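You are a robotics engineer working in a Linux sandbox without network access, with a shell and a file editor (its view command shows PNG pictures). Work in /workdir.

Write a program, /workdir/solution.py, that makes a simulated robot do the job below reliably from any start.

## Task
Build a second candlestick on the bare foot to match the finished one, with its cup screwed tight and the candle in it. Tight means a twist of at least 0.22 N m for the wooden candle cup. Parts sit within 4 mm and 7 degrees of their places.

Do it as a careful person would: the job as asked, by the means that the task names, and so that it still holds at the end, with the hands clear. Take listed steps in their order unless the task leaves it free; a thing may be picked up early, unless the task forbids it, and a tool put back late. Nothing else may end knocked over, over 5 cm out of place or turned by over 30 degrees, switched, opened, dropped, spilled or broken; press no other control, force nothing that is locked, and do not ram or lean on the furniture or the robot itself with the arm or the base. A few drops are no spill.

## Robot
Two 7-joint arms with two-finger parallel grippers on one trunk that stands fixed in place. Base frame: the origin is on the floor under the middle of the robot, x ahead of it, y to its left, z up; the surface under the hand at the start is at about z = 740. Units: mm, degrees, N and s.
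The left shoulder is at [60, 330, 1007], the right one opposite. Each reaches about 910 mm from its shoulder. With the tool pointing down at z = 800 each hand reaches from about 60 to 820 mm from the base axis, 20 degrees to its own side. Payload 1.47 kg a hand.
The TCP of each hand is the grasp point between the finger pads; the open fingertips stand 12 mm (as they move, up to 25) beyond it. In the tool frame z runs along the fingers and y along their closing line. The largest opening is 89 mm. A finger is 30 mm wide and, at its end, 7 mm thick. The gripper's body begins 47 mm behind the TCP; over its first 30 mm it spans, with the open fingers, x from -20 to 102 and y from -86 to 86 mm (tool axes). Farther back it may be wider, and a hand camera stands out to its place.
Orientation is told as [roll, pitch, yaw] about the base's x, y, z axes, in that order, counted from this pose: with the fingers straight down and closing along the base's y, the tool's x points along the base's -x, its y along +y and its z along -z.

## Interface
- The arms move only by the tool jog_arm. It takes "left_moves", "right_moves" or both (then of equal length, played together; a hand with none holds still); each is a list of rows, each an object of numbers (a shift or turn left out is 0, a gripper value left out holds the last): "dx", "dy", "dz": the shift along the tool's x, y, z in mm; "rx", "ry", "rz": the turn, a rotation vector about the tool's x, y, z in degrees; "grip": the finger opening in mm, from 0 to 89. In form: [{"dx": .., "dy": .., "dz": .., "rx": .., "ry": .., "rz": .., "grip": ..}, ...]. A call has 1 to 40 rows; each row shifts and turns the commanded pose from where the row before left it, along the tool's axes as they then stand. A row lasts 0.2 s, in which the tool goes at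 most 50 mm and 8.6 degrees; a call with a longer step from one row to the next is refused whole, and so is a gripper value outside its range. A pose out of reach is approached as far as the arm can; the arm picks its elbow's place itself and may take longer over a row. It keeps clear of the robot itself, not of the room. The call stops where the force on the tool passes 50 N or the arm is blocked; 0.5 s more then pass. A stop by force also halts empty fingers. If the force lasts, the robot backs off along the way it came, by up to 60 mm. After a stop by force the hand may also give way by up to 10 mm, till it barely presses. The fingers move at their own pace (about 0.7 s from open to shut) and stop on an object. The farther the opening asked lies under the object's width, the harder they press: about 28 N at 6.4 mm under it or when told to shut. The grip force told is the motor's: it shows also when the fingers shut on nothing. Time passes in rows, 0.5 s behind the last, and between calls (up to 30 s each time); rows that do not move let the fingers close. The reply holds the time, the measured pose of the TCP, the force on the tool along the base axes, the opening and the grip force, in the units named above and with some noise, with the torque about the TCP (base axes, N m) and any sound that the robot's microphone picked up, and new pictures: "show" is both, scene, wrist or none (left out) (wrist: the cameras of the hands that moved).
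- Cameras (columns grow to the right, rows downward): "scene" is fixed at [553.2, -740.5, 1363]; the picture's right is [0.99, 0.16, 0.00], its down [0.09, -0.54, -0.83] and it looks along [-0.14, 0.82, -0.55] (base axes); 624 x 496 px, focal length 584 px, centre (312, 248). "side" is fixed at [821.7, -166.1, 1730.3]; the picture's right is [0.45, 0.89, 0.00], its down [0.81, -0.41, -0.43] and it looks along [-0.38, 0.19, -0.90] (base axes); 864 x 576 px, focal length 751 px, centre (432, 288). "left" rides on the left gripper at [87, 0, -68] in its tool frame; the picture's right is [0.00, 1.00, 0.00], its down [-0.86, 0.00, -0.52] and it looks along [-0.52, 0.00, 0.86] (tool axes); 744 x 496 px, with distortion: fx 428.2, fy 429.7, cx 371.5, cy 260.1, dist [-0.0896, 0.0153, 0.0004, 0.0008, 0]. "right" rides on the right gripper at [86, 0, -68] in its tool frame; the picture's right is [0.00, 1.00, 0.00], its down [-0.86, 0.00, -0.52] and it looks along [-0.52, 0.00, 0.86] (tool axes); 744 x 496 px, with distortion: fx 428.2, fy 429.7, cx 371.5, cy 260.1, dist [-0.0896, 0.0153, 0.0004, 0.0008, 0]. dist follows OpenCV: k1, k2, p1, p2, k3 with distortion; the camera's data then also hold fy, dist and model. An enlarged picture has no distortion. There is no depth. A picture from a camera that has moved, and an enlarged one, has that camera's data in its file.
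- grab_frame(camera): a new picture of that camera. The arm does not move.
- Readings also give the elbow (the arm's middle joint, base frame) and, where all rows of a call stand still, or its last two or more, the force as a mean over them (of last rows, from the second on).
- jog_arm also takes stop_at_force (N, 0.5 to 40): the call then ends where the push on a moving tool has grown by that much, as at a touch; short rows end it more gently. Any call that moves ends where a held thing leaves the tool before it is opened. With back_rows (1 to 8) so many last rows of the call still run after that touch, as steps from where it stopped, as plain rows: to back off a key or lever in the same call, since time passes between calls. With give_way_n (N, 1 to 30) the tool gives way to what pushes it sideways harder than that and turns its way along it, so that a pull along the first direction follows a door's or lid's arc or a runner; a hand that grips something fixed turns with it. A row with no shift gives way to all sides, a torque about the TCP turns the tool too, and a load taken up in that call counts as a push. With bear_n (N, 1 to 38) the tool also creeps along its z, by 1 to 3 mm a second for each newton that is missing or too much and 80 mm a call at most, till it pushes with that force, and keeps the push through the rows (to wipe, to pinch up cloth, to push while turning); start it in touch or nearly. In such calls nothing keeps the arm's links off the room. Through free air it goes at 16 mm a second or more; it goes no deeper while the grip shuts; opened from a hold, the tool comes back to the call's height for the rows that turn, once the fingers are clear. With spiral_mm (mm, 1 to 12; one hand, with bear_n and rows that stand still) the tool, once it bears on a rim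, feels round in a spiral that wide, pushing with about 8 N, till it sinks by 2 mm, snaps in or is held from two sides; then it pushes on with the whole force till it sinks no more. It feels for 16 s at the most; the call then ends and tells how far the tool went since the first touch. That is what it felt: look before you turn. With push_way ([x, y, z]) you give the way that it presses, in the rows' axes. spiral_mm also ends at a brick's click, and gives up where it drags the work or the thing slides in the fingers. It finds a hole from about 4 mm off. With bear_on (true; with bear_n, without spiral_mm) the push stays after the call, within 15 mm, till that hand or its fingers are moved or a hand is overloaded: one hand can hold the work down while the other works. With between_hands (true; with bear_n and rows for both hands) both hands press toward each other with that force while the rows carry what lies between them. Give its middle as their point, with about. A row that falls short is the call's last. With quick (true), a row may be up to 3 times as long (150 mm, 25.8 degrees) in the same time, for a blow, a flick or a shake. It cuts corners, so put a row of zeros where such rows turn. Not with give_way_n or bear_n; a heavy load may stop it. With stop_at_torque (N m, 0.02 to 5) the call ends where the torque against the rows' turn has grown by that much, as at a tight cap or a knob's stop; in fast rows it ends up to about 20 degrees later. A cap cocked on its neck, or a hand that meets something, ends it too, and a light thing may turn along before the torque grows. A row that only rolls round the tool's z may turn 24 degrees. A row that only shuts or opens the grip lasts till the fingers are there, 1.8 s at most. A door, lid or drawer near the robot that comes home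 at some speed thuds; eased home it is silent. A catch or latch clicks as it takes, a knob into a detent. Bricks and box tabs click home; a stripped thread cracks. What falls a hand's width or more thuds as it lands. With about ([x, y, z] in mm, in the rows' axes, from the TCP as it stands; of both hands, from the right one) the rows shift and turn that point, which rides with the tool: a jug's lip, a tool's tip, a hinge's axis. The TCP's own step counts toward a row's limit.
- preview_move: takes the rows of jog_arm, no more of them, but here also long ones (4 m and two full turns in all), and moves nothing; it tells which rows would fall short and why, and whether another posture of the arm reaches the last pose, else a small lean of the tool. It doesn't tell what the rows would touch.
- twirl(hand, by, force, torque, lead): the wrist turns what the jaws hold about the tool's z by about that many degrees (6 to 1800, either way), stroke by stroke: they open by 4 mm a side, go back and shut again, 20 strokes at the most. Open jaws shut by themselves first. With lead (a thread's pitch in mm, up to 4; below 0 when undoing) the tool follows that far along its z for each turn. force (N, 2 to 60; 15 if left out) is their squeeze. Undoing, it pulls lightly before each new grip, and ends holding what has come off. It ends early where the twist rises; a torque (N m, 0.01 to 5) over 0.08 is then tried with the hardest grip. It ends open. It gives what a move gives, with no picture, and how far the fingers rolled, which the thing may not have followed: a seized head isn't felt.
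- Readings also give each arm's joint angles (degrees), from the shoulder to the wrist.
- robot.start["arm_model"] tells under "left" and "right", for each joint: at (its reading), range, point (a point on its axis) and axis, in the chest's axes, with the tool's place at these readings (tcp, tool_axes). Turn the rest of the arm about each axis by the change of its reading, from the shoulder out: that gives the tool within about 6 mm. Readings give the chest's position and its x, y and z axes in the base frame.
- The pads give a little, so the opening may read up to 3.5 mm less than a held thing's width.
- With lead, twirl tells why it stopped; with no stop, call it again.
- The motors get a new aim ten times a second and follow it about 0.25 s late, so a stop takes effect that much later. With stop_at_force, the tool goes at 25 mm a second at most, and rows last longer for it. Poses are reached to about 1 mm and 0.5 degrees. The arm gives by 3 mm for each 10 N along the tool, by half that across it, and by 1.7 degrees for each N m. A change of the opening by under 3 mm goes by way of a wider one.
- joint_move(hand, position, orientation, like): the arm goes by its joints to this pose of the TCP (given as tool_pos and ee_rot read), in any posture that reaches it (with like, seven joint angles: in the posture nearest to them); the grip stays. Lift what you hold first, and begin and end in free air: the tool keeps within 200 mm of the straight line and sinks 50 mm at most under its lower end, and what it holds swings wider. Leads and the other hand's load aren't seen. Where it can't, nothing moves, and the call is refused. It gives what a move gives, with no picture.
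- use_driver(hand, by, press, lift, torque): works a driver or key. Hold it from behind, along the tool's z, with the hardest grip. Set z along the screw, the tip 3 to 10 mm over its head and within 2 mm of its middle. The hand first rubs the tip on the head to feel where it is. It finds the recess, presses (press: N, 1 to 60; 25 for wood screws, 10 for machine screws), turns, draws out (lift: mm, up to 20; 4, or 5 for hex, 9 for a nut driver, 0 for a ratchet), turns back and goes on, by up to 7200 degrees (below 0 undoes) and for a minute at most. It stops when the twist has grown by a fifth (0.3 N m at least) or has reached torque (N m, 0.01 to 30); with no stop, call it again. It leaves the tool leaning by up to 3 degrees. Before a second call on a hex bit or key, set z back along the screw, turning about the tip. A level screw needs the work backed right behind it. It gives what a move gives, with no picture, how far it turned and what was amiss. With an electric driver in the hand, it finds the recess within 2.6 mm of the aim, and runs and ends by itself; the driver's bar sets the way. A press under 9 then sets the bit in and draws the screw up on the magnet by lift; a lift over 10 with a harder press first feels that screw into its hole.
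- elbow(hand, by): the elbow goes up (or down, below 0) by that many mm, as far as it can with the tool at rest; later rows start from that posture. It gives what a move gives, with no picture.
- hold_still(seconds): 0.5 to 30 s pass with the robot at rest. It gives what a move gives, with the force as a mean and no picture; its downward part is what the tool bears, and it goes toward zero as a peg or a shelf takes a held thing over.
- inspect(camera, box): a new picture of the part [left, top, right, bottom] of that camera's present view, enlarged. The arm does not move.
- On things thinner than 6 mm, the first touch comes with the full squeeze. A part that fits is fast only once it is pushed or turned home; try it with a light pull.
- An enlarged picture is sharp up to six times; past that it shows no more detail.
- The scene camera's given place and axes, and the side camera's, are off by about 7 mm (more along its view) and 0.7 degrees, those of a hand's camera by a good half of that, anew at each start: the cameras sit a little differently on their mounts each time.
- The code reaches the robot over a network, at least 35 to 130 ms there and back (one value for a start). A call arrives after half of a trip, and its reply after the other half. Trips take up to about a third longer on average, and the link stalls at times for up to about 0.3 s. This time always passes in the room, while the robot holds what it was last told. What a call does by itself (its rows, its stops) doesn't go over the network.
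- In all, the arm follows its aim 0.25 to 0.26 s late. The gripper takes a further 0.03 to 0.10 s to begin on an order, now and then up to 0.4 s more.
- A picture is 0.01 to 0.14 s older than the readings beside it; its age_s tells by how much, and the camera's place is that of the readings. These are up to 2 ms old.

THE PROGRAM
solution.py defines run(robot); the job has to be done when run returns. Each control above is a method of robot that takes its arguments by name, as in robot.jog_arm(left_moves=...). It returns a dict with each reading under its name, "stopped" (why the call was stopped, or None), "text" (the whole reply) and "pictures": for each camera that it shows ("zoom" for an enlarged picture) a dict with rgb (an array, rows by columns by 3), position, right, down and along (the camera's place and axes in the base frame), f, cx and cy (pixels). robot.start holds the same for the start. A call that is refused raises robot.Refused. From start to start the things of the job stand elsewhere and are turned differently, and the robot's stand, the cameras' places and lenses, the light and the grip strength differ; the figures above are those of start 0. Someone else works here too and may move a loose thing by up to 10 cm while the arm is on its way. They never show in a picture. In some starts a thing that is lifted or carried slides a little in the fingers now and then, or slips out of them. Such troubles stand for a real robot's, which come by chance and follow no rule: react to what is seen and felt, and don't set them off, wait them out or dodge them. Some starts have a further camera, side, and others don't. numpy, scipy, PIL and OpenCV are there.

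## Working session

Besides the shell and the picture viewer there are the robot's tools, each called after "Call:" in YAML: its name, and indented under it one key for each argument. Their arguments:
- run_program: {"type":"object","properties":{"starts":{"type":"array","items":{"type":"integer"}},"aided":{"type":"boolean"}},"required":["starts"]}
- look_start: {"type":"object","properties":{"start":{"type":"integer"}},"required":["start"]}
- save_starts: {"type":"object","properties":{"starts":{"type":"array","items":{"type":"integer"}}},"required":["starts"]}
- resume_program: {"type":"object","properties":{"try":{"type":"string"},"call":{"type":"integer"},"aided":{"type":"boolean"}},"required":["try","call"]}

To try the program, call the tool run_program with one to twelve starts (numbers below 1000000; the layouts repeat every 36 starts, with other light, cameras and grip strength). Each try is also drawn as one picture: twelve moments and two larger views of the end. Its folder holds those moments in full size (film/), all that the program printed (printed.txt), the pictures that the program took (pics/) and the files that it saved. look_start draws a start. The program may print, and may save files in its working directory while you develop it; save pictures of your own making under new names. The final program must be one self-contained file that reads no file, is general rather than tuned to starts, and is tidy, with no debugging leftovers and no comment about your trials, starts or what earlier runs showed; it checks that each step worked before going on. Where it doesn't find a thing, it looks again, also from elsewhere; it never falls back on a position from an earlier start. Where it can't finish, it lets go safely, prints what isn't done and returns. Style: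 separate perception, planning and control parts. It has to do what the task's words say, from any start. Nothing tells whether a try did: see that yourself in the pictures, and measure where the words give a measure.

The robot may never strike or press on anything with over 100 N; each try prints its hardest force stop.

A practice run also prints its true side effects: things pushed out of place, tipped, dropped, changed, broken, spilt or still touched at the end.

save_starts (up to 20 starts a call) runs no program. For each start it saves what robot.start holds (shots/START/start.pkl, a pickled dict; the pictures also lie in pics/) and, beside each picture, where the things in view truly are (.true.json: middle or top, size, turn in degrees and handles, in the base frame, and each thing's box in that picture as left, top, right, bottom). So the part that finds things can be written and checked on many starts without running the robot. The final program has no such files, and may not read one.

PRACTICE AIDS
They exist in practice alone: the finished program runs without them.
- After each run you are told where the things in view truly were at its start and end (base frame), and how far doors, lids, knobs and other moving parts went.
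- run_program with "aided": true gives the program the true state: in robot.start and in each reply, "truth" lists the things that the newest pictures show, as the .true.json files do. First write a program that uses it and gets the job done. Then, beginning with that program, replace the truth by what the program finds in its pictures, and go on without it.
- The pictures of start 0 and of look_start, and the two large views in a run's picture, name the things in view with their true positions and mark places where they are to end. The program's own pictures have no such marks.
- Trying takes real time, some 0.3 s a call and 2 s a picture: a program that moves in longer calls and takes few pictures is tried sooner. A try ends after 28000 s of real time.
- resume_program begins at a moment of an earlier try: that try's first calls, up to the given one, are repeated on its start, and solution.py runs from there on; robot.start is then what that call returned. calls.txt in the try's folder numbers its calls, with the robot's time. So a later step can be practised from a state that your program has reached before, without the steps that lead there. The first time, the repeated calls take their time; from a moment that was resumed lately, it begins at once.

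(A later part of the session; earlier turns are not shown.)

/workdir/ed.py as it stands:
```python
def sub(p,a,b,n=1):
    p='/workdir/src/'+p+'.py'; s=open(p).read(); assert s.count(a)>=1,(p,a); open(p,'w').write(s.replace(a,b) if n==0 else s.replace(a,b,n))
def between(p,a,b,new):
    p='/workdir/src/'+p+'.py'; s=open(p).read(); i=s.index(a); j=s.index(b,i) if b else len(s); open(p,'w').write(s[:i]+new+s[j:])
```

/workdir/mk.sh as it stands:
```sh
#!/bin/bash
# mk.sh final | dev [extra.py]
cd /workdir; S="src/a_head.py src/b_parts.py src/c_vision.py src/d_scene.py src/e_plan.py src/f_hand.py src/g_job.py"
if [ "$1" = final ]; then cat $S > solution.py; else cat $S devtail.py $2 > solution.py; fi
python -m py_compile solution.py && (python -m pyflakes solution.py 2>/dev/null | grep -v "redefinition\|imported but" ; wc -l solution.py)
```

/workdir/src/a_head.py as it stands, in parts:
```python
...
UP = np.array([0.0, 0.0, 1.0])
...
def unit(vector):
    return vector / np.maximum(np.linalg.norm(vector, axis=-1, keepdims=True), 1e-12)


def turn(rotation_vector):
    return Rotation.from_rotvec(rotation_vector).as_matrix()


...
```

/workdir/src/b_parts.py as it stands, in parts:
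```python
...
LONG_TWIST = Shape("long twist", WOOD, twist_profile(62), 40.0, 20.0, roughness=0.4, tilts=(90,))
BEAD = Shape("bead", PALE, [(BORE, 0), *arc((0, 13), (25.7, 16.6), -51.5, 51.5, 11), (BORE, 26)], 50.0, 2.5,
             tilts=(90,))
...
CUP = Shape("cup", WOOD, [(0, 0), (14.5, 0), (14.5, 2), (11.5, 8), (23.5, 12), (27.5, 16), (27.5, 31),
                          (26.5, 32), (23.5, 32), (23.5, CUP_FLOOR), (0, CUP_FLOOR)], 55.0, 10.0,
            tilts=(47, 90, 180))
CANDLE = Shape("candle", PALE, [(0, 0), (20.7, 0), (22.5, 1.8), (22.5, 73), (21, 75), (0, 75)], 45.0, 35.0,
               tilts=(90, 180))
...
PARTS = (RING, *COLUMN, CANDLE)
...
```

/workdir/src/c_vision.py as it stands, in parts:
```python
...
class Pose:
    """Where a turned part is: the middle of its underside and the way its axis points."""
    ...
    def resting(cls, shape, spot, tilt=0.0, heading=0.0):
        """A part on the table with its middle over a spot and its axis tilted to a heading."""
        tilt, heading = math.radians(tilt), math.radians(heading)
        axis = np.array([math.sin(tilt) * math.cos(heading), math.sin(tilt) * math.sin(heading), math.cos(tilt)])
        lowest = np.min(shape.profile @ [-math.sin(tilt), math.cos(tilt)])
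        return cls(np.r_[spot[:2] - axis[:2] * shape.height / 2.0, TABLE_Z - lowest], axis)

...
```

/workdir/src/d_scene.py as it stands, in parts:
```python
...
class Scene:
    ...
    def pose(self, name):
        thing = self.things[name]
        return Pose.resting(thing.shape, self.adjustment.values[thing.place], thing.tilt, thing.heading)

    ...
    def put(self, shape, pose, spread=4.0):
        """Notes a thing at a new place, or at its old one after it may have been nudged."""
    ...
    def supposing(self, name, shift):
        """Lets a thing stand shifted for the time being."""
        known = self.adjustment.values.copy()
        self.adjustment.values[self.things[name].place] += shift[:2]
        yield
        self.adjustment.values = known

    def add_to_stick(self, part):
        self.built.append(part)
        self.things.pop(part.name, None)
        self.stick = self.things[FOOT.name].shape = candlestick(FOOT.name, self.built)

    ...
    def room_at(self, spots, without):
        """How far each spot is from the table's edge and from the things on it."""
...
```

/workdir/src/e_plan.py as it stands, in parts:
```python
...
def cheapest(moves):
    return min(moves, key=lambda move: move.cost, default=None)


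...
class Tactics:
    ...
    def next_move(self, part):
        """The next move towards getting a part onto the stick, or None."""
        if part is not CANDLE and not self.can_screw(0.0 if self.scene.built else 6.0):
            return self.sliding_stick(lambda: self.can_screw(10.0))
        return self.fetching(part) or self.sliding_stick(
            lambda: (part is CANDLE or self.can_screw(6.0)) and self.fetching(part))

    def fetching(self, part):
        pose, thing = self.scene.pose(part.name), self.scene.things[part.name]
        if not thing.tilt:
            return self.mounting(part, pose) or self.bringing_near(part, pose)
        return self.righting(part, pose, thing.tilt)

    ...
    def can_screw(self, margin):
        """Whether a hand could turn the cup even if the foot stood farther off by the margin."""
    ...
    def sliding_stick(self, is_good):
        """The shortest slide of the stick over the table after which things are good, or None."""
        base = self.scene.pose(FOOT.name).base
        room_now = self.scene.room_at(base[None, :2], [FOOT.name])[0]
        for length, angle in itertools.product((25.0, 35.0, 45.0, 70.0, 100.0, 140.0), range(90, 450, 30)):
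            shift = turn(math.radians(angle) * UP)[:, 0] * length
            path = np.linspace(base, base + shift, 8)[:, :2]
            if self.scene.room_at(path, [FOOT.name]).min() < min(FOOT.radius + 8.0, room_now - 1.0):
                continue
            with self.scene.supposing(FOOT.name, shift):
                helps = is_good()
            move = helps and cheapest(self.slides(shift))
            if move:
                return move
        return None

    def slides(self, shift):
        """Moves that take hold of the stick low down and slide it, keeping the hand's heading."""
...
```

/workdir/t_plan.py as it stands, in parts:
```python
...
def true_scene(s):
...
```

Call:
run_program:
  starts: [1000,1001,1002,1003,1004,1005,1006,1007,1008,1009,1010,1011]

```text
start 1000: the program ran to its end; ended at 607 s after 398 calls; force stops 0; side effects: none; picture: runs/029_start1000/film.png
truly, at the start (base frame, mm): candlestick foot middle [538.0, 109.0, 840.0], turned -41.0 degrees; boxwood ring middle [627.0, 294.0, 748.0], turned -14.0 degrees; turned bell middle [672.0, -30.0, 750.0], turned 138.0 degrees; long twist middle [692.0, 64.0, 771.0], turned 178.0 degrees; wooden bead middle [484.0, 246.0, 753.0], turned 166.0 degrees; short twist middle [623.0, -194.0, 759.0], turned -98.0 degrees; wooden collar middle [644.0, 416.0, 746.0], turned -90.0 degrees; small pillar candle middle [509.0, -163.0, 777.0], turned -165.0 degrees; wooden candle cup middle [743.0, -130.0, 756.0], turned -143.0 degrees
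truly, at the end (base frame, mm): candlestick foot middle [541.0, 111.0, 840.0], turned -42.0 degrees; boxwood ring middle [542.0, 112.0, 762.0], turned -43.0 degrees; turned bell middle [542.0, 111.0, 780.0], turned 155.0 degrees; long twist middle [541.0, 111.0, 821.0], turned -162.0 degrees; wooden bead middle [542.0, 111.0, 865.0], turned 146.0 degrees; short twist middle [541.0, 111.0, 897.0], turned -68.0 degrees; wooden collar middle [542.0, 111.0, 922.0], turned -131.0 degrees; small pillar candle middle [541.0, 111.0, 984.0], turned -125.0 degrees; wooden candle cup middle [541.0, 111.0, 944.0], turned -119.0 degrees

start 1001: the program ran to its end; ended at 677 s after 421 calls; force stops 0; side effects: none; picture: runs/029_start1001/film.png
truly, at the start (base frame, mm): candlestick foot middle [748.0, 158.0, 840.0], turned 84.0 degrees; boxwood ring middle [574.0, 247.0, 748.0], turned 110.0 degrees; turned bell middle [511.0, -108.0, 750.0], turned -37.0 degrees; long twist middle [492.0, 385.0, 771.0], turned 137.0 degrees; wooden bead middle [596.0, -18.0, 753.0], turned -52.0 degrees; short twist middle [597.0, 78.0, 759.0], turned 78.0 degrees; wooden collar middle [402.0, -24.0, 746.0], turned 16.0 degrees; small pillar candle middle [631.0, -289.0, 777.0], turned 169.0 degrees; wooden candle cup middle [672.0, -104.0, 756.0], turned 7.0 degrees
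truly, at the end (base frame, mm): candlestick foot middle [717.0, 222.0, 840.0], turned 78.0 degrees; boxwood ring middle [717.0, 224.0, 762.0], turned 111.0 degrees; turned bell middle [717.0, 223.0, 780.0], turned 7.0 degrees; long twist middle [718.0, 222.0, 821.0], turned 129.0 degrees; wooden bead middle [718.0, 222.0, 865.0], turned -29.0 degrees; short twist middle [717.0, 222.0, 897.0], turned 90.0 degrees; wooden collar middle [717.0, 222.0, 922.0], turned 60.0 degrees; small pillar candle middle [717.0, 221.0, 984.0], turned -121.0 degrees; wooden candle cup middle [717.0, 222.0, 944.0], turned 88.0 degrees

start 1002: the program ran to its end; ended at 628 s after 414 calls; force stops 0; side effects: none; picture: runs/029_start1002/film.png
truly, at the start (base frame, mm): candlestick foot middle [438.0, -97.0, 840.0], turned -142.0 degrees; boxwood ring middle [742.0, 138.0, 748.0], turned 92.0 degrees; turned bell middle [431.0, -231.0, 750.0], turned -81.0 degrees; long twist middle [401.0, 252.0, 771.0], turned -122.0 degrees; wooden bead middle [527.0, 121.0, 753.0], turned -118.0 degrees; short twist middle [712.0, -191.0, 759.0], turned -68.0 degrees; wooden collar middle [534.0, 225.0, 746.0], turned -23.0 degrees; small pillar candle middle [659.0, -261.0, 777.0], turned 164.0 degrees; wooden candle cup middle [457.0, -357.0, 756.0], turned -64.0 degrees
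truly, at the end (base frame, mm): candlestick foot middle [442.0, -96.0, 840.0], turned -145.0 degrees; boxwood ring middle [443.0, -93.0, 762.0], turned 40.0 degrees; turned bell middle [441.0, -96.0, 780.0], turned -57.0 degrees; long twist middle [442.0, -96.0, 821.0], turned -145.0 degrees; wooden bead middle [442.0, -96.0, 865.0], turned -151.0 degrees; short twist middle [441.0, -95.0, 897.0], turned -41.0 degrees; wooden collar middle [442.0, -95.0, 922.0], turned -76.0 degrees; small pillar candle middle [441.0, -96.0, 984.0], turned -157.0 degrees; wooden candle cup middle [442.0, -96.0, 944.0], turned -10.0 degrees

start 1003: the program ran to its end; ended at 742 s after 469 calls; force stops 0; side effects: none; picture: runs/029_start1003/film.png
truly, at the start (base frame, mm): candlestick foot middle [679.0, -89.0, 840.0], turned -99.0 degrees; boxwood ring middle [798.0, 157.0, 748.0], turned 94.0 degrees; turned bell middle [536.0, 72.0, 750.0], turned -135.0 degrees; long twist middle [689.0, 145.0, 771.0], turned 166.0 degrees; wooden bead middle [621.0, 73.0, 753.0], turned -174.0 degrees; short twist middle [882.0, -44.0, 759.0], turned 135.0 degrees; wooden collar middle [609.0, 173.0, 746.0], turned -114.0 degrees; small pillar candle middle [758.0, -292.0, 777.0], turned -12.0 degrees; wooden candle cup middle [667.0, -283.0, 756.0], turned 49.0 degrees
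truly, at the end (base frame, mm): candlestick foot middle [669.0, -71.0, 840.0], turned -100.0 degrees; boxwood ring middle [669.0, -70.0, 762.0], turned 72.0 degrees; turned bell middle [669.0, -70.0, 780.0], turned -170.0 degrees; long twist middle [669.0, -70.0, 821.0], turned 135.0 degrees; wooden bead middle [669.0, -70.0, 865.0], turned 163.0 degrees; short twist middle [669.0, -70.0, 897.0], turned 174.0 degrees; wooden collar middle [669.0, -70.0, 922.0], turned -126.0 degrees; small pillar candle middle [670.0, -71.0, 984.0], turned 8.0 degrees; wooden candle cup middle [669.0, -71.0, 944.0], turned 84.0 degrees
Setback: the bell is not where it was.

start 1004: the program ran to its end; ended at 777 s after 458 calls; force stops 0; side effects: none; picture: runs/029_start1004/film.png
truly, at the start (base frame, mm): candlestick foot middle [698.0, 155.0, 840.0], turned 170.0 degrees; boxwood ring middle [511.0, 100.0, 748.0], turned 161.0 degrees; turned bell middle [627.0, -367.0, 750.0], turned 91.0 degrees; long twist middle [584.0, -272.0, 771.0], turned 76.0 degrees; wooden bead middle [494.0, -186.0, 753.0], turned -98.0 degrees; short twist middle [412.0, -198.0, 759.0], turned 149.0 degrees; wooden collar middle [634.0, -176.0, 746.0], turned -101.0 degrees; small pillar candle middle [609.0, -78.0, 777.0], turned -71.0 degrees; wooden candle cup middle [532.0, -368.0, 756.0], turned 17.0 degrees
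truly, at the end (base frame, mm): candlestick foot middle [695.0, 156.0, 840.0], turned 169.0 degrees; boxwood ring middle [694.0, 156.0, 762.0], turned -177.0 degrees; turned bell middle [695.0, 156.0, 780.0], turned 133.0 degrees; long twist middle [696.0, 156.0, 821.0], turned 133.0 degrees; wooden bead middle [695.0, 156.0, 865.0], turned -53.0 degrees; short twist middle [695.0, 156.0, 897.0], turned -156.0 degrees; wooden collar middle [695.0, 156.0, 922.0], turned -112.0 degrees; small pillar candle middle [695.0, 156.0, 984.0], turned -51.0 degrees; wooden candle cup middle [695.0, 156.0, 944.0], turned 4.0 degrees
Setback: the ring is not where it was.

start 1005: the program ran to its end; ended at 615 s after 411 calls; force stops 0; side effects: none; picture: runs/029_start1005/film.png
truly, at the start (base frame, mm): candlestick foot middle [676.0, -27.0, 840.0], turned 52.0 degrees; boxwood ring middle [579.0, 277.0, 748.0], turned -29.0 degrees; turned bell middle [635.0, -202.0, 750.0], turned -13.0 degrees; long twist middle [619.0, 104.0, 771.0], turned -152.0 degrees; wooden bead middle [540.0, 34.0, 753.0], turned -8.0 degrees; short twist middle [507.0, -182.0, 759.0], turned -163.0 degrees; wooden collar middle [725.0, 214.0, 746.0], turned -100.0 degrees; small pillar candle middle [712.0, -281.0, 777.0], turned -19.0 degrees; wooden candle cup middle [453.0, 59.0, 756.0], turned -124.0 degrees
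truly, at the end (base frame, mm): candlestick foot middle [655.0, -35.0, 840.0], turned 49.0 degrees; boxwood ring middle [656.0, -35.0, 762.0], turned -31.0 degrees; turned bell middle [654.0, -35.0, 780.0], turned 5.0 degrees; long twist middle [656.0, -35.0, 821.0], turned -165.0 degrees; wooden bead middle [655.0, -34.0, 865.0], turned -31.0 degrees; short twist middle [655.0, -35.0, 897.0], turned -145.0 degrees; wooden collar middle [655.0, -35.0, 922.0], turned -128.0 degrees; small pillar candle middle [655.0, -35.0, 984.0], turned 1.0 degrees; wooden candle cup middle [655.0, -35.0, 944.0], turned -101.0 degrees

start 1006: the program ran to its end; ended at 610 s after 390 calls; force stops 0; side effects: none; picture: runs/029_start1006/film.png
truly, at the start (base frame, mm): candlestick foot middle [291.0, 39.0, 840.0], turned -25.0 degrees; boxwood ring middle [595.0, 172.0, 748.0], turned 50.0 degrees; turned bell middle [277.0, -330.0, 750.0], turned 21.0 degrees; long twist middle [288.0, 237.0, 771.0], turned 11.0 degrees; wooden bead middle [434.0, 115.0, 753.0], turned 67.0 degrees; short twist middle [470.0, -19.0, 759.0], turned -114.0 degrees; wooden collar middle [354.0, 327.0, 746.0], turned 38.0 degrees; small pillar candle middle [612.0, 15.0, 777.0], turned 172.0 degrees; wooden candle cup middle [505.0, -252.0, 756.0], turned -89.0 degrees; wood stain tin middle [768.0, -340.0, 799.0], turned -70.0 degrees; finished candlestick middle [698.0, -100.0, 881.0], turned -90.0 degrees
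truly, at the end (base frame, mm): candlestick foot middle [293.0, 47.0, 840.0], turned -39.0 degrees; boxwood ring middle [295.0, 47.0, 762.0], turned -15.0 degrees; turned bell middle [294.0, 47.0, 780.0], turned 26.0 degrees; long twist middle [293.0, 47.0, 821.0], turned -36.0 degrees; wooden bead middle [293.0, 47.0, 865.0], turned 31.0 degrees; short twist middle [293.0, 47.0, 897.0], turned -113.0 degrees; wooden collar middle [294.0, 47.0, 922.0], turned 3.0 degrees; small pillar candle middle [294.0, 46.0, 984.0], turned 142.0 degrees; wooden candle cup middle [293.0, 47.0, 944.0], turned -120.0 degrees

start 1007: the program ran to its end; ended at 712 s after 449 calls; force stops 0; side effects: none; picture: runs/029_start1007/film.png
truly, at the start (base frame, mm): candlestick foot middle [669.0, -19.0, 840.0], turned -109.0 degrees; boxwood ring middle [508.0, -3.0, 748.0], turned -148.0 degrees; turned bell middle [720.0, -315.0, 750.0], turned 22.0 degrees; long twist middle [801.0, 128.0, 771.0], turned 74.0 degrees; wooden bead middle [596.0, 330.0, 753.0], turned -72.0 degrees; short twist middle [712.0, 115.0, 759.0], turned 23.0 degrees; wooden collar middle [522.0, 153.0, 746.0], turned 179.0 degrees; small pillar candle middle [795.0, -152.0, 777.0], turned -75.0 degrees; wooden candle cup middle [640.0, -158.0, 756.0], turned 173.0 degrees
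truly, at the end (base frame, mm): candlestick foot middle [643.0, -21.0, 840.0], turned -102.0 degrees; boxwood ring middle [645.0, -20.0, 762.0], turned -142.0 degrees; turned bell middle [643.0, -21.0, 780.0], turned 50.0 degrees; long twist middle [644.0, -21.0, 821.0], turned 61.0 degrees; wooden bead middle [644.0, -21.0, 865.0], turned -71.0 degrees; short twist middle [643.0, -21.0, 897.0], turned 11.0 degrees; wooden collar middle [643.0, -21.0, 922.0], turned 165.0 degrees; small pillar candle middle [643.0, -22.0, 984.0], turned -45.0 degrees; wooden candle cup middle [643.0, -21.0, 944.0], turned 147.0 degrees
Setback: the bead slipped out of the left hand.

start 1008: the program ran to its end; ended at 822 s after 539 calls; force stops 0; side effects: none; picture: runs/029_start1008/film.png
truly, at the start (base frame, mm): candlestick foot middle [596.0, 72.0, 840.0], turned 93.0 degrees; boxwood ring middle [798.0, 161.0, 748.0], turned -39.0 degrees; turned bell middle [426.0, -200.0, 750.0], turned -64.0 degrees; long twist middle [387.0, 185.0, 771.0], turned 81.0 degrees; wooden bead middle [508.0, 250.0, 753.0], turned -7.0 degrees; short twist middle [576.0, -104.0, 759.0], turned -95.0 degrees; wooden collar middle [470.0, 105.0, 746.0], turned 114.0 degrees; small pillar candle middle [728.0, -6.0, 777.0], turned 127.0 degrees; wooden candle cup middle [595.0, 188.0, 756.0], turned -14.0 degrees
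truly, at the end (base frame, mm): candlestick foot middle [597.0, 73.0, 840.0], turned 91.0 degrees; boxwood ring middle [597.0, 74.0, 762.0], turned -81.0 degrees; turned bell middle [597.0, 73.0, 780.0], turned -26.0 degrees; long twist middle [597.0, 73.0, 821.0], turned 52.0 degrees; wooden bead middle [598.0, 72.0, 865.0], turned -170.0 degrees; short twist middle [597.0, 72.0, 897.0], turned -78.0 degrees; wooden collar middle [597.0, 73.0, 922.0], turned 112.0 degrees; small pillar candle middle [597.0, 73.0, 984.0], turned 147.0 degrees; wooden candle cup middle [597.0, 73.0, 944.0], turned -28.0 degrees
Setback: the bead slipped out of the right hand.
Setback: the bead slipped out of the right hand.

start 1009: the program ran to its end; ended at 731 s after 456 calls; force stops 0; side effects: none; picture: runs/029_start1009/film.png
truly, at the start (base frame, mm): candlestick foot middle [633.0, 52.0, 840.0], turned 35.0 degrees; boxwood ring middle [387.0, -73.0, 748.0], turned -116.0 degrees; turned bell middle [451.0, -363.0, 750.0], turned -66.0 degrees; long twist middle [508.0, 42.0, 771.0], turned -20.0 degrees; wooden bead middle [556.0, 248.0, 753.0], turned -32.0 degrees; short twist middle [633.0, -155.0, 759.0], turned 159.0 degrees; wooden collar middle [378.0, 39.0, 746.0], turned -169.0 degrees; small pillar candle middle [428.0, -268.0, 777.0], turned 30.0 degrees; wooden candle cup middle [324.0, -189.0, 756.0], turned 92.0 degrees; finished candlestick middle [748.0, -150.0, 881.0], turned -90.0 degrees
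truly, at the end (base frame, mm): candlestick foot middle [634.0, 54.0, 840.0], turned 35.0 degrees; boxwood ring middle [635.0, 54.0, 762.0], turned -75.0 degrees; turned bell middle [635.0, 54.0, 780.0], turned -48.0 degrees; long twist middle [635.0, 54.0, 821.0], turned -16.0 degrees; wooden bead middle [634.0, 54.0, 865.0], turned -55.0 degrees; short twist middle [634.0, 54.0, 897.0], turned 172.0 degrees; wooden collar middle [634.0, 54.0, 922.0], turned 175.0 degrees; small pillar candle middle [635.0, 54.0, 984.0], turned 80.0 degrees; wooden candle cup middle [634.0, 54.0, 944.0], turned 92.0 degrees
Setback: the collar slipped out of the right hand.

start 1010: the program ran to its end; ended at 623 s after 410 calls; force stops 0; side effects: none; picture: runs/029_start1010/film.png
truly, at the start (base frame, mm): candlestick foot middle [669.0, 156.0, 840.0], turned 40.0 degrees; boxwood ring middle [862.0, 243.0, 748.0], turned 18.0 degrees; turned bell middle [605.0, -56.0, 750.0], turned 56.0 degrees; long twist middle [695.0, 318.0, 771.0], turned -113.0 degrees; wooden bead middle [688.0, -81.0, 753.0], turned -72.0 degrees; short twist middle [823.0, 82.0, 759.0], turned -135.0 degrees; wooden collar middle [686.0, 415.0, 746.0], turned 125.0 degrees; small pillar candle middle [825.0, -74.0, 777.0], turned -25.0 degrees; wooden candle cup middle [618.0, -197.0, 756.0], turned -170.0 degrees
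truly, at the end (base frame, mm): candlestick foot middle [672.0, 154.0, 840.0], turned 36.0 degrees; boxwood ring middle [673.0, 151.0, 762.0], turned -10.0 degrees; turned bell middle [672.0, 153.0, 780.0], turned 71.0 degrees; long twist middle [672.0, 154.0, 821.0], turned -126.0 degrees; wooden bead middle [671.0, 153.0, 865.0], turned -44.0 degrees; short twist middle [672.0, 153.0, 897.0], turned -120.0 degrees; wooden collar middle [672.0, 153.0, 922.0], turned 94.0 degrees; small pillar candle middle [671.0, 154.0, 984.0], turned -8.0 degrees; wooden candle cup middle [672.0, 154.0, 944.0], turned 132.0 degrees

start 1011: the program ran to its end; ended at 728 s after 458 calls; force stops 0; side effects: none; picture: runs/029_start1011/film.png
truly, at the start (base frame, mm): candlestick foot middle [461.0, -101.0, 840.0], turned -122.0 degrees; boxwood ring middle [729.0, 123.0, 748.0], turned 119.0 degrees; turned bell middle [457.0, -253.0, 750.0], turned 37.0 degrees; long twist middle [685.0, 270.0, 771.0], turned -117.0 degrees; wooden bead middle [429.0, 317.0, 753.0], turned 113.0 degrees; short twist middle [738.0, -227.0, 759.0], turned 158.0 degrees; wooden collar middle [516.0, 79.0, 746.0], turned 63.0 degrees; small pillar candle middle [629.0, -71.0, 777.0], turned -179.0 degrees; wooden candle cup middle [625.0, -251.0, 756.0], turned 129.0 degrees; finished candlestick middle [848.0, -100.0, 881.0], turned -90.0 degrees; wood stain tin middle [918.0, -340.0, 799.0], turned -70.0 degrees
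truly, at the end (base frame, mm): candlestick foot middle [465.0, -99.0, 840.0], turned -125.0 degrees; boxwood ring middle [467.0, -98.0, 762.0], turned 84.0 degrees; turned bell middle [465.0, -99.0, 780.0], turned 54.0 degrees; long twist middle [465.0, -99.0, 821.0], turned -154.0 degrees; wooden bead middle [465.0, -100.0, 865.0], turned 48.0 degrees; short twist middle [465.0, -99.0, 897.0], turned 178.0 degrees; wooden collar middle [465.0, -99.0, 922.0], turned 41.0 degrees; small pillar candle middle [464.0, -99.0, 984.0], turned 162.0 degrees; wooden candle cup middle [465.0, -99.0, 944.0], turned 101.0 degrees
Setback: the long twist is not where it was.
```

```bash
cd /workdir
cp solution.py my/solution_029.py; python - <<'E'
import cv2,numpy as np,glob
ims=[]
for s in range(1000,1012):
    im=cv2.imread(f'/workdir/runs/029_start{s}/film.png'); c=im[600:1000,68:571].copy()
    cv2.putText(c,str(s),(5,20),0,0.7,(0,255,255),2); ims.append(cv2.resize(c,(440,350),interpolation=cv2.INTER_AREA))
cv2.imwrite('/workdir/my/ends.png',np.vstack([np.hstack(ims[i:i+4]) for i in (0,4,8)]))
E
ls runs/029_start1001/film; cat t_plan.py
```

```text
00_0s.png
01_19s.png
02_51s.png
03_106s.png
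04_132s.png
05_168s.png
06_223s.png
07_276s.png
08_345s.png
09_433s.png
10_564s.png
11_677s.png
from dev import *
from multiprocessing import Pool
def true_scene(s):
    st=start(s); T=truth(s); S=Scene(('left','right'))
    for f in glob.glob(f'runs/*_start{s}/printed.txt'): pass
    for n,t in T.items():
        sh=NM.get(n,FINISHED); S.put(sh,Pose.resting(sh,np.array(t['centre'][:2])))
    if FINISHED.name in S.things:
        c=S.pose(FINISHED.name).base[:2]; R=turn(UP*math.radians(T['finished candlestick']['yaw']+90))[:2,:2]
        S.table=(c+np.array([[125,-330],[125,510],[-505,510],[-505,-330]])@R.T).astype('f4')
    else: S.table=np.array([[330,-450],[1000,-450],[1000,470],[330,470]],'f4')
    return S,Tactics(S,{h:Planner(ArmModel(st['arm_model'][h],np.array(st['chest position']))) for h in HANDS})
def work(s):
    S,K=true_scene(s); t0=time.time(); out=[]
    if FINISHED.name not in S.things: S.put(FINISHED,Pose(np.array([1100.,0,740])))
    for p in PARTS:
        for i in range(4):
            m=K.next_move(p)
            if m is None: out.append('**'+p.name); break
            if m.ends_on_stick: out.append(f'{p.name[:2]}:{m.hand[0]}{angle_between(m.grasp.axes[:,2],-UP):.0f}/{m.cost:.0f}'); break
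            out.append(f'[{m.grasp.shape.name} {m.hand[0]}{angle_between(m.grasp.axes[:,2],-UP):.0f}{(m.target.pose.base-m.source.pose.base)[:2].round()}]'); S.put(m.grasp.shape,m.target.pose)
        S.add_to_stick(p)
    return f'{s} '+' '.join(out)+f' {time.time()-t0:.0f}s'
if __name__=='__main__':
    for r in Pool(2).map(work,[int(a) for a in sys.argv[1:]] or range(36)): print(r)
```

View /workdir/my/ends.png

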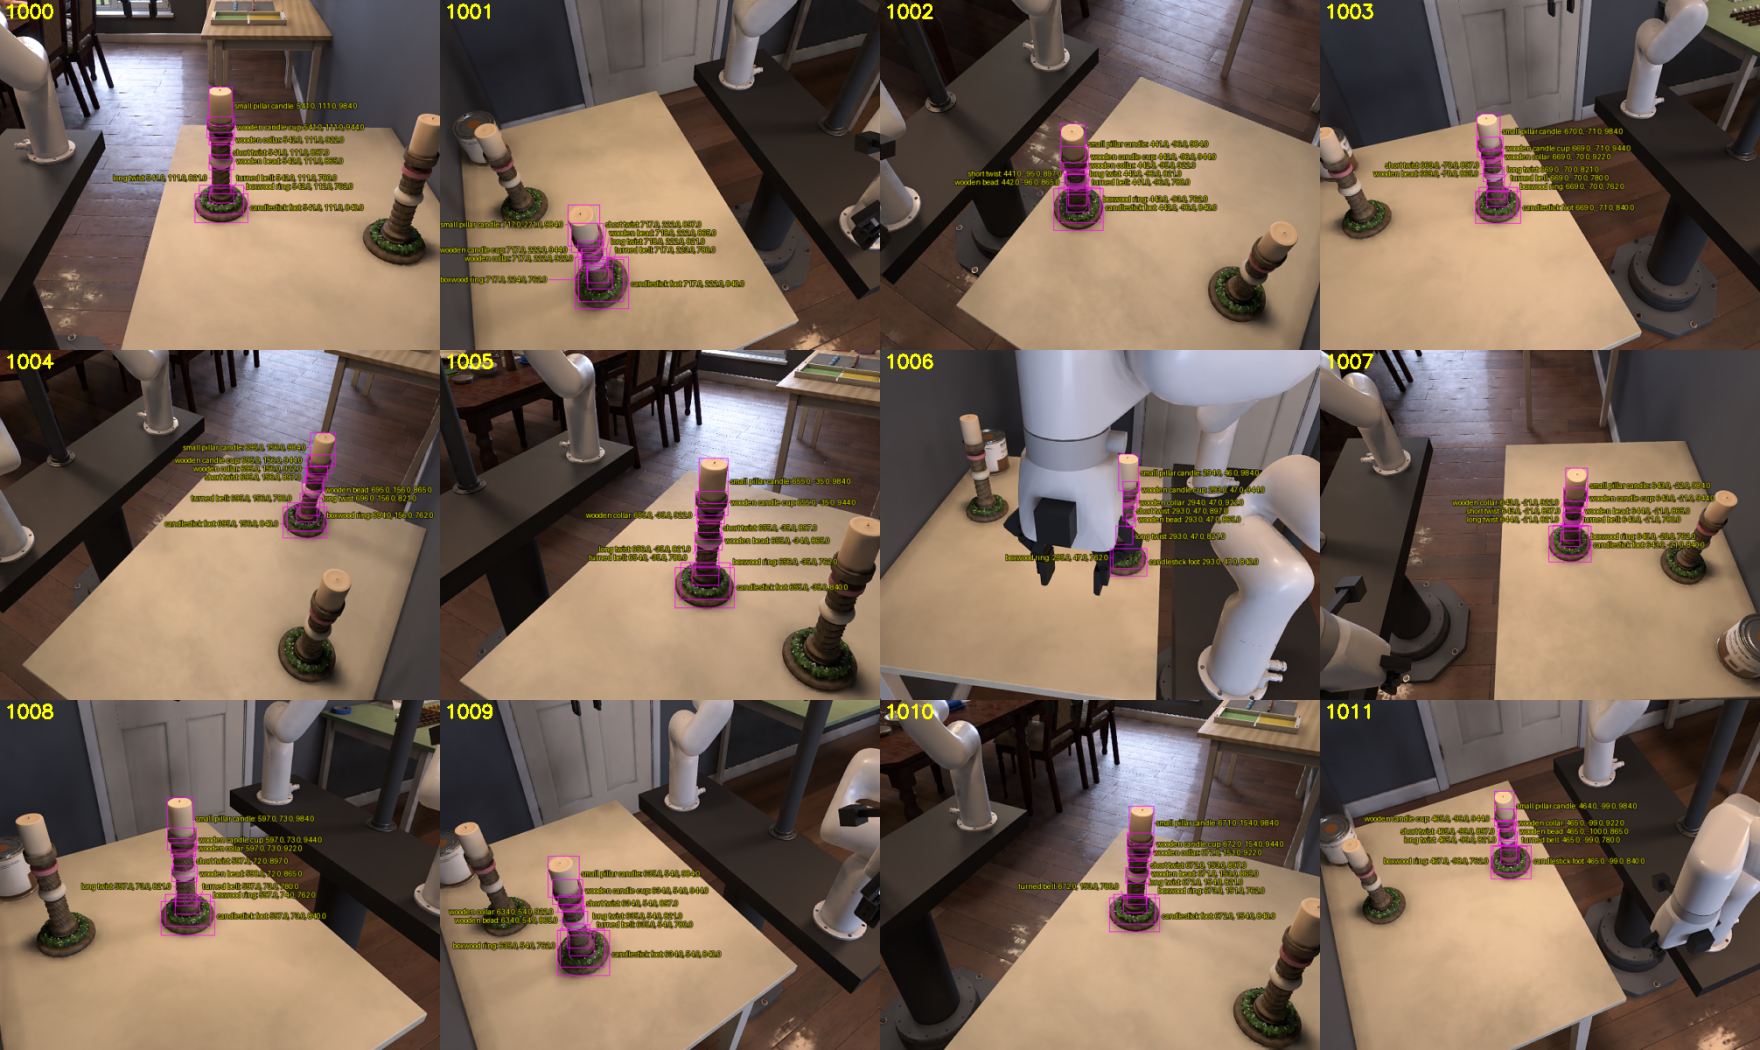

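```bash
cd /workdir && OMP_NUM_THREADS=1 timeout 550 python t_plan.py | cut -c1-200
```

```text
0 ri:l40/6 be:l40/2 lo:r40/2 be:r40/1 sh:l40/1 co:r40/1 cu:l0/2 ca:r40/1 5s
1 ri:l40/6 be:r40/3 lo:l40/2 be:r40/1 sh:l40/1 co:r40/1 cu:l0/3 ca:l40/1 5s
2 ri:l40/6 be:l40/2 lo:l40/1 be:l40/1 sh:l40/5 co:l40/1 [cup l40[-138.  257.]] cu:l0/3 ca:r40/1 5s
3 ri:l40/6 be:r40/2 lo:l40/2 be:l40/1 sh:r40/2 co:l40/1 cu:r0/2 ca:l40/1 6s
4 [foot r40[-18.  30.]] ri:l40/5 be:r40/4 lo:r40/1 be:l40/2 sh:r40/1 co:r40/1 cu:l0/5 ca:l40/1 7s
5 ri:l40/5 be:r40/2 lo:r40/1 be:r40/1 sh:l40/1 co:l40/1 cu:l0/3 ca:l40/1 6s
6 ri:l40/5 be:r40/2 lo:l40/2 be:l40/1 sh:r40/1 co:l40/1 cu:l0/3 ca:l40/1 5s
7 ri:l40/5 be:r40/2 lo:l40/2 be:r40/1 sh:r40/1 co:r40/1 cu:r0/5 ca:l40/1 7s
8 ri:r40/5 be:r40/2 lo:l40/1 be:r40/2 sh:l40/2 co:r40/1 cu:r0/6 ca:r40/1 5s
9 ri:l40/7 be:r40/2 lo:l40/2 be:l40/1 sh:r40/1 co:l40/1 cu:r0/3 ca:l40/1 5s
10 ri:r40/5 be:l40/3 lo:l40/2 be:l40/1 sh:l40/2 co:l40/1 cu:r0/2 ca:r40/1 5s
11 ri:l40/5 be:l40/2 lo:r40/2 be:r40/1 sh:l40/1 co:l40/1 cu:r0/6 ca:l40/1 6s
12 [foot r40[-35.   0.]] ri:l40/5 be:l40/2 lo:r40/1 be:l40/1 sh:l40/2 co:l40/1 cu:r0/4 ca:r40/1 7s
13 ri:l40/7 be:l40/2 lo:r40/2 be:r40/1 sh:r40/1 co:l40/1 cu:r0/3 ca:r40/1 4s
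14 ri:l40/6 be:l40/2 lo:l40/2 be:l40/1 sh:l40/2 co:l40/2 cu:r0/3 ca:r40/1 5s
15 ri:l40/5 be:l40/2 lo:l40/1 be:l40/1 sh:r40/5 co:r40/1 cu:r0/3 ca:r40/1 4s
16 ri:l40/6 be:r40/5 lo:l40/2 be:l40/1 sh:r40/2 co:r40/1 cu:l0/3 ca:r40/1 6s
17 ri:l40/8 be:l40/2 lo:l40/1 be:l40/1 sh:r40/1 co:l40/1 [cup l40[-152.  231.]] cu:l0/3 ca:r40/1 5s
18 ri:l40/5 be:r40/2 lo:l40/2 be:r40/1 sh:r40/1 co:r40/1 cu:l0/2 ca:l40/1 5s
19 ri:r40/6 be:r40/2 lo:r40/2 be:r40/2 sh:r40/1 co:r40/1 cu:r0/5 ca:r40/1 4s
20 ri:l40/6 be:r40/2 lo:r40/2 be:r40/1 sh:r40/1 co:l40/1 cu:r0/2 ca:l40/1 4s
21 [foot r55[-22.  12.]] ri:r40/5 be:l40/2 lo:r40/2 be:r40/1 sh:r40/1 co:r40/1 cu:r0/4 ca:l40/1 7s
22 [foot r55[-39.  22.]] ri:l40/6 be:r40/2 lo:l40/2 be:l40/1 sh:l40/1 co:r40/1 cu:l0/4 ca:l40/1 8s
23 ri:l40/5 be:r40/2 lo:r40/2 be:r40/1 sh:r40/2 co:r40/1 cu:r0/3 ca:r40/1 5s
24 ri:l40/5 be:l40/2 lo:r40/1 be:l40/1 sh:l40/1 co:r40/1 [cup l40[-191.  163.]] cu:l0/3 ca:r40/1 6s
25 ri:l40/5 be:r40/2 lo:r40/2 be:r40/2 sh:r40/1 co:r40/1 cu:r0/3 ca:l40/1 5s
26 ri:l40/5 be:l40/3 lo:l40/2 be:r40/1 sh:l40/1 co:l40/1 cu:l0/3 ca:r40/1 5s
27 ri:r40/5 be:l40/2 lo:r40/2 be:r40/1 sh:r40/1 co:l40/1 cu:r0/4 ca:l40/1 5s
28 ri:l40/5 be:l40/2 lo:r40/1 be:r40/1 sh:r40/1 co:l40/1 cu:r0/6 ca:l40/1 4s
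29 [foot l55[-35.  61.]] ri:l40/6 be:l40/2 lo:l40/2 be:l40/1 sh:l40/1 co:l40/1 [cup l40[-192.  164.]] cu:l0/5 ca:l40/2 9s
30 ri:l40/5 be:r40/2 lo:r40/2 be:l40/1 sh:r40/2 co:l40/1 cu:r0/3 ca:r40/1 6s
31 ri:l40/5 be:r40/2 lo:r40/2 be:r40/1 [foot r55[-12.  22.]] sh:r55/8 co:r40/1 cu:r0/4 ca:r40/1 8s
32 ri:l40/6 be:r40/5 lo:l40/2 be:l40/2 sh:l40/2 co:r40/1 [cup l40[-82. 368.]] cu:l0/5 ca:l40/1 5s
33 [foot l40[-22. -13.]] ri:r40/5 be:r40/2 lo:r40/1 be:r40/2 sh:l40/1 co:l40/1 cu:r0/5 ca:r40/1 7s
34 ri:l40/6 be:l40/3 lo:r40/3 be:l40/1 sh:r40/1 co:l40/2 cu:r0/3 ca:l40/1 4s
35 [foot r40[-25.   0.]] ri:r40/5 be:r40/2 lo:l40/2 be:l40/1 sh:l40/1 co:r40/1 cu:r0/4 ca:r40/1 9s
```

```bash
cd /workdir && cat > t_slide.py <<'E'
from t_plan import *
S,K=true_scene(29)
print({n:S.pose(n).base[:2] for n in S.things})
base=S.pose('foot').base
for L in (40,44,47):
    for a in range(120,215,10):
        shift=turn(math.radians(a)*UP)[:,0]*L
        room=S.room_at(np.linspace(base,base+shift,8)[:,:2],['foot']).min()
        with S.supposing('foot',shift): ok=[K.can_screw(m) for m in (10,6,0)]
        mv=cheapest(K.slides(shift)) if ok[1] else None
        print(L,a,'%.0f'%room,ok,mv and (mv.hand,mv.source.heading,round(mv.cost,1)))
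E
OMP_NUM_THREADS=1 python t_slide.py
```

```text
{'foot': array([748., 158.]), 'ring': array([574., 247.]), 'bell': array([ 511., -108.]), 'long twist': array([492., 385.]), 'bead': array([596., -18.]), 'short twist': array([597.,  78.]), 'collar': array([402., -24.]), 'candle': array([ 631., -289.]), 'cup': array([ 672., -104.]), 'finished candlestick': array([848., -50.]), 'tin': array([ 918., -290.])}
40 120 114 [False, False, False] None
40 130 110 [False, False, False] None
40 140 108 [False, False, False] None
40 150 107 [False, False, True] None
40 160 107 [False, False, True] None
40 170 109 [False, False, True] None
40 180 112 [False, False, True] None
40 190 113 [False, False, True] None
40 200 111 [False, False, False] None
40 210 111 [False, False, False] None
44 120 111 [False, False, False] None
44 130 107 [False, False, False] None
44 140 104 [False, False, True] None
44 150 103 [False, True, True] ('left', np.float64(290.0), np.float64(6.1))
44 160 103 [False, True, True] ('left', np.float64(290.0), np.float64(6.1))
44 170 105 [False, True, True] ('left', np.float64(40.0), np.float64(6.1))
44 180 109 [False, True, True] ('left', np.float64(40.0), np.float64(6.1))
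44 190 109 [False, False, True] None
44 200 107 [False, False, True] None
44 210 107 [False, False, False] None
47 120 109 [False, False, False] None
47 130 104 [False, False, True] None
47 140 101 [False, True, True] ('left', np.float64(290.0), np.float64(6.1))
47 150 100 [False, True, True] ('left', np.float64(290.0), np.float64(6.1))
47 160 100 [True, True, True] ('left', np.float64(290.0), np.float64(6.1))
47 170 102 [True, True, True] ('left', np.float64(40.0), np.float64(6.1))
47 180 106 [False, True, True] ('left', np.float64(40.0), np.float64(6.1))
47 190 107 [False, True, True] ('left', np.float64(40.0), np.float64(6.1))
47 200 104 [False, False, True] None
47 210 104 [False, False, False] None
```

```bash
cd /workdir && grep -n "can_screw\|sliding_stick" src/*.py | cut -c1-170
```

```text
src/e_plan.py:343:        if part is not CANDLE and not self.can_screw(0.0 if self.scene.built else 6.0):
src/e_plan.py:344:            return self.sliding_stick(lambda: self.can_screw(10.0))
src/e_plan.py:345:        return self.fetching(part) or self.sliding_stick(
src/e_plan.py:346:            lambda: (part is CANDLE or self.can_screw(6.0)) and self.fetching(part))
src/e_plan.py:475:    def can_screw(self, margin):
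src/e_plan.py:484:    def sliding_stick(self, is_good):
src/g_job.py:74:        may_mount = grasp.shape is self.next_part and grasp.tilt == 0.0 and self.tactics.can_screw(0.0)
src/g_job.py:293:            move = self.tactics.sliding_stick(lambda: self.tactics.can_screw(10.0))
```

```bash
cd /workdir && cat > /tmp/e.py <<'E'
from ed import *
sub('e_plan','''        if part is not CANDLE and not self.can_screw(0.0 if self.scene.built else 6.0):
            return self.sliding_stick(lambda: self.can_screw(10.0))
        return self.fetching(part) or self.sliding_stick(
            lambda: (part is CANDLE or self.can_screw(6.0)) and self.fetching(part))
''','''        if part is not CANDLE and not self.can_screw(0.0 if self.scene.built else 4.0):
            return self.sliding_into_reach()
        return self.fetching(part) or self.sliding_stick(
            lambda: (part is CANDLE or self.can_screw(6.0)) and self.fetching(part))
''')
sub('e_plan','''    def sliding_stick(self, is_good):''','''    def sliding_into_reach(self):
        return self.sliding_stick(lambda: self.can_screw(8.0))

    def sliding_stick(self, is_good):''')
sub('e_plan','''        for length, angle in itertools.product((25.0, 35.0, 45.0, 70.0, 100.0, 140.0), range(90, 450, 30)):
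            shift = turn(math.radians(angle) * UP)[:, 0] * length
''','''        inward = unit(min(((planner.model.shoulder - base) * [1, 1, 0] for planner in self.planners.values()),
                          key=np.linalg.norm))
        angles = np.radians(sorted(range(-150, 181, 30), key=abs))
        for length, angle in itertools.product((25.0, 35.0, 45.0, 70.0, 100.0, 140.0), angles):
            shift = turn(angle * UP) @ inward * length
''')
sub('g_job','''self.tactics.sliding_stick(lambda: self.tactics.can_screw(10.0))''','''self.tactics.sliding_into_reach()''')
E
python /tmp/e.py; OMP_NUM_THREADS=1 python t_plan.py 4 12 21 22 29 31 33 35 32 2| cut -c1-200
cat > t_none.py <<'E'
from t_plan import *
for part,tilt,spot in ((LONG_TWIST,90,(960,420)),(BEAD,0,(990,430)),(CUP,180,(940,100))):
    S,K=true_scene(0)
    for p in PARTS[:PARTS.index(part)]: S.add_to_stick(p)
    S.put(part,Pose.resting(part,np.array(spot,float),tilt,30)); t=time.time(); m=K.next_move(part); print(part.name,m and m.hand,round(time.time()-t))
E
OMP_NUM_THREADS=1 timeout 450 python t_none.py
```

```text
4 [foot r40[-31.  16.]] ri:l40/5 be:r40/4 lo:r40/1 be:l40/2 sh:r40/1 co:r40/1 cu:l0/4 ca:l40/1 7s
12 [foot l40[-23.  -9.]] ri:l40/5 be:l40/2 lo:r40/1 be:l40/1 sh:l40/2 co:r40/1 cu:r0/5 ca:r40/1 5s
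21 [foot l40[-23.  -9.]] ri:r40/5 be:l40/2 lo:r40/2 be:r40/1 sh:r40/1 co:r40/1 cu:r0/3 ca:l40/1 6s
22 [foot r55[-43.  12.]] ri:l40/6 be:r40/2 lo:l40/2 be:l40/1 sh:l40/1 co:r40/1 cu:l0/4 ca:l40/1 7s
29 [foot l55[-44.  11.]] ri:r40/5 be:l40/2 lo:l40/2 be:l40/1 sh:l40/1 co:l40/1 [cup l40[-192.  164.]] cu:l0/5 ca:l40/2 9s
31 ri:l40/5 be:r40/2 lo:r40/2 be:r40/1 [foot r55[-20.  16.]] sh:r55/8 co:r40/1 cu:r0/3 ca:r40/1 11s
33 [foot l55[-22. -11.]] ri:r40/5 be:r40/2 lo:r40/1 be:r40/3 sh:l40/1 co:l40/1 cu:r0/5 ca:r40/1 7s
35 [foot l40[-22. -11.]] ri:r40/5 be:r40/2 lo:l40/1 be:l40/1 sh:l40/1 co:r40/1 cu:r0/4 ca:r40/1 7s
32 ri:l40/6 be:r40/5 lo:l40/2 be:l40/2 sh:l40/2 co:r40/1 [cup l40[-82. 368.]] cu:l0/5 ca:l40/1 6s
2 ri:l40/6 be:l40/2 lo:l40/1 be:l40/1 sh:l40/5 co:l40/1 [cup l40[-138.  257.]] cu:l0/3 ca:r40/1 5sTraceback (most recent call last):
  File "/workdir/t_none.py", line 5, in <module>
    S.put(part,Pose.resting(part,np.array(spot,float),tilt,30)); t=time.time(); m=K.next_move(part); print(part.name,m and m.hand,round(time.time()-t))
                                                                                  ~~~~~~~~~~~^^^^^^
  File "/workdir/my/_all.py", line 1203, in next_move
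    if part is not CANDLE and not self.can_screw(0.0 if self.scene.built else 4.0):
                                  ~~~~~~~~~~~~~~^^^^^^^^^^^^^^^^^^^^^^^^^^^^^^^^^^
  File "/workdir/my/_all.py", line 1340, in can_screw
    if self.screwing(hand):
       ~~~~~~~~~~~~~^^^^^^
  File "/workdir/my/_all.py", line 1331, in screwing
    apart = np.linalg.norm(self.scene.pose(FOOT.name).base - self.scene.pose(FINISHED.name).base)
                                                             ~~~~~~~~~~~~~~~^^^^^^^^^^^^^^^
  File "/workdir/my/_all.py", line 734, in pose
    thing = self.things[name]
            ~~~~~~~~~~~^^^^^^
KeyError: 'finished candlestick'
```

```bash
cd /workdir && sed -i 's/true_scene(0)/true_scene(1)/' t_none.py && OMP_NUM_THREADS=1 timeout 550 python t_none.py
```

```text
long twist None 60
bead None 19
cup None 181
```

```bash
cd /workdir && ./mk.sh final && md5sum solution.py
```

```text
1895 solution.py
98942007ffe4cfdeb4c210f27f62711f  solution.py
```

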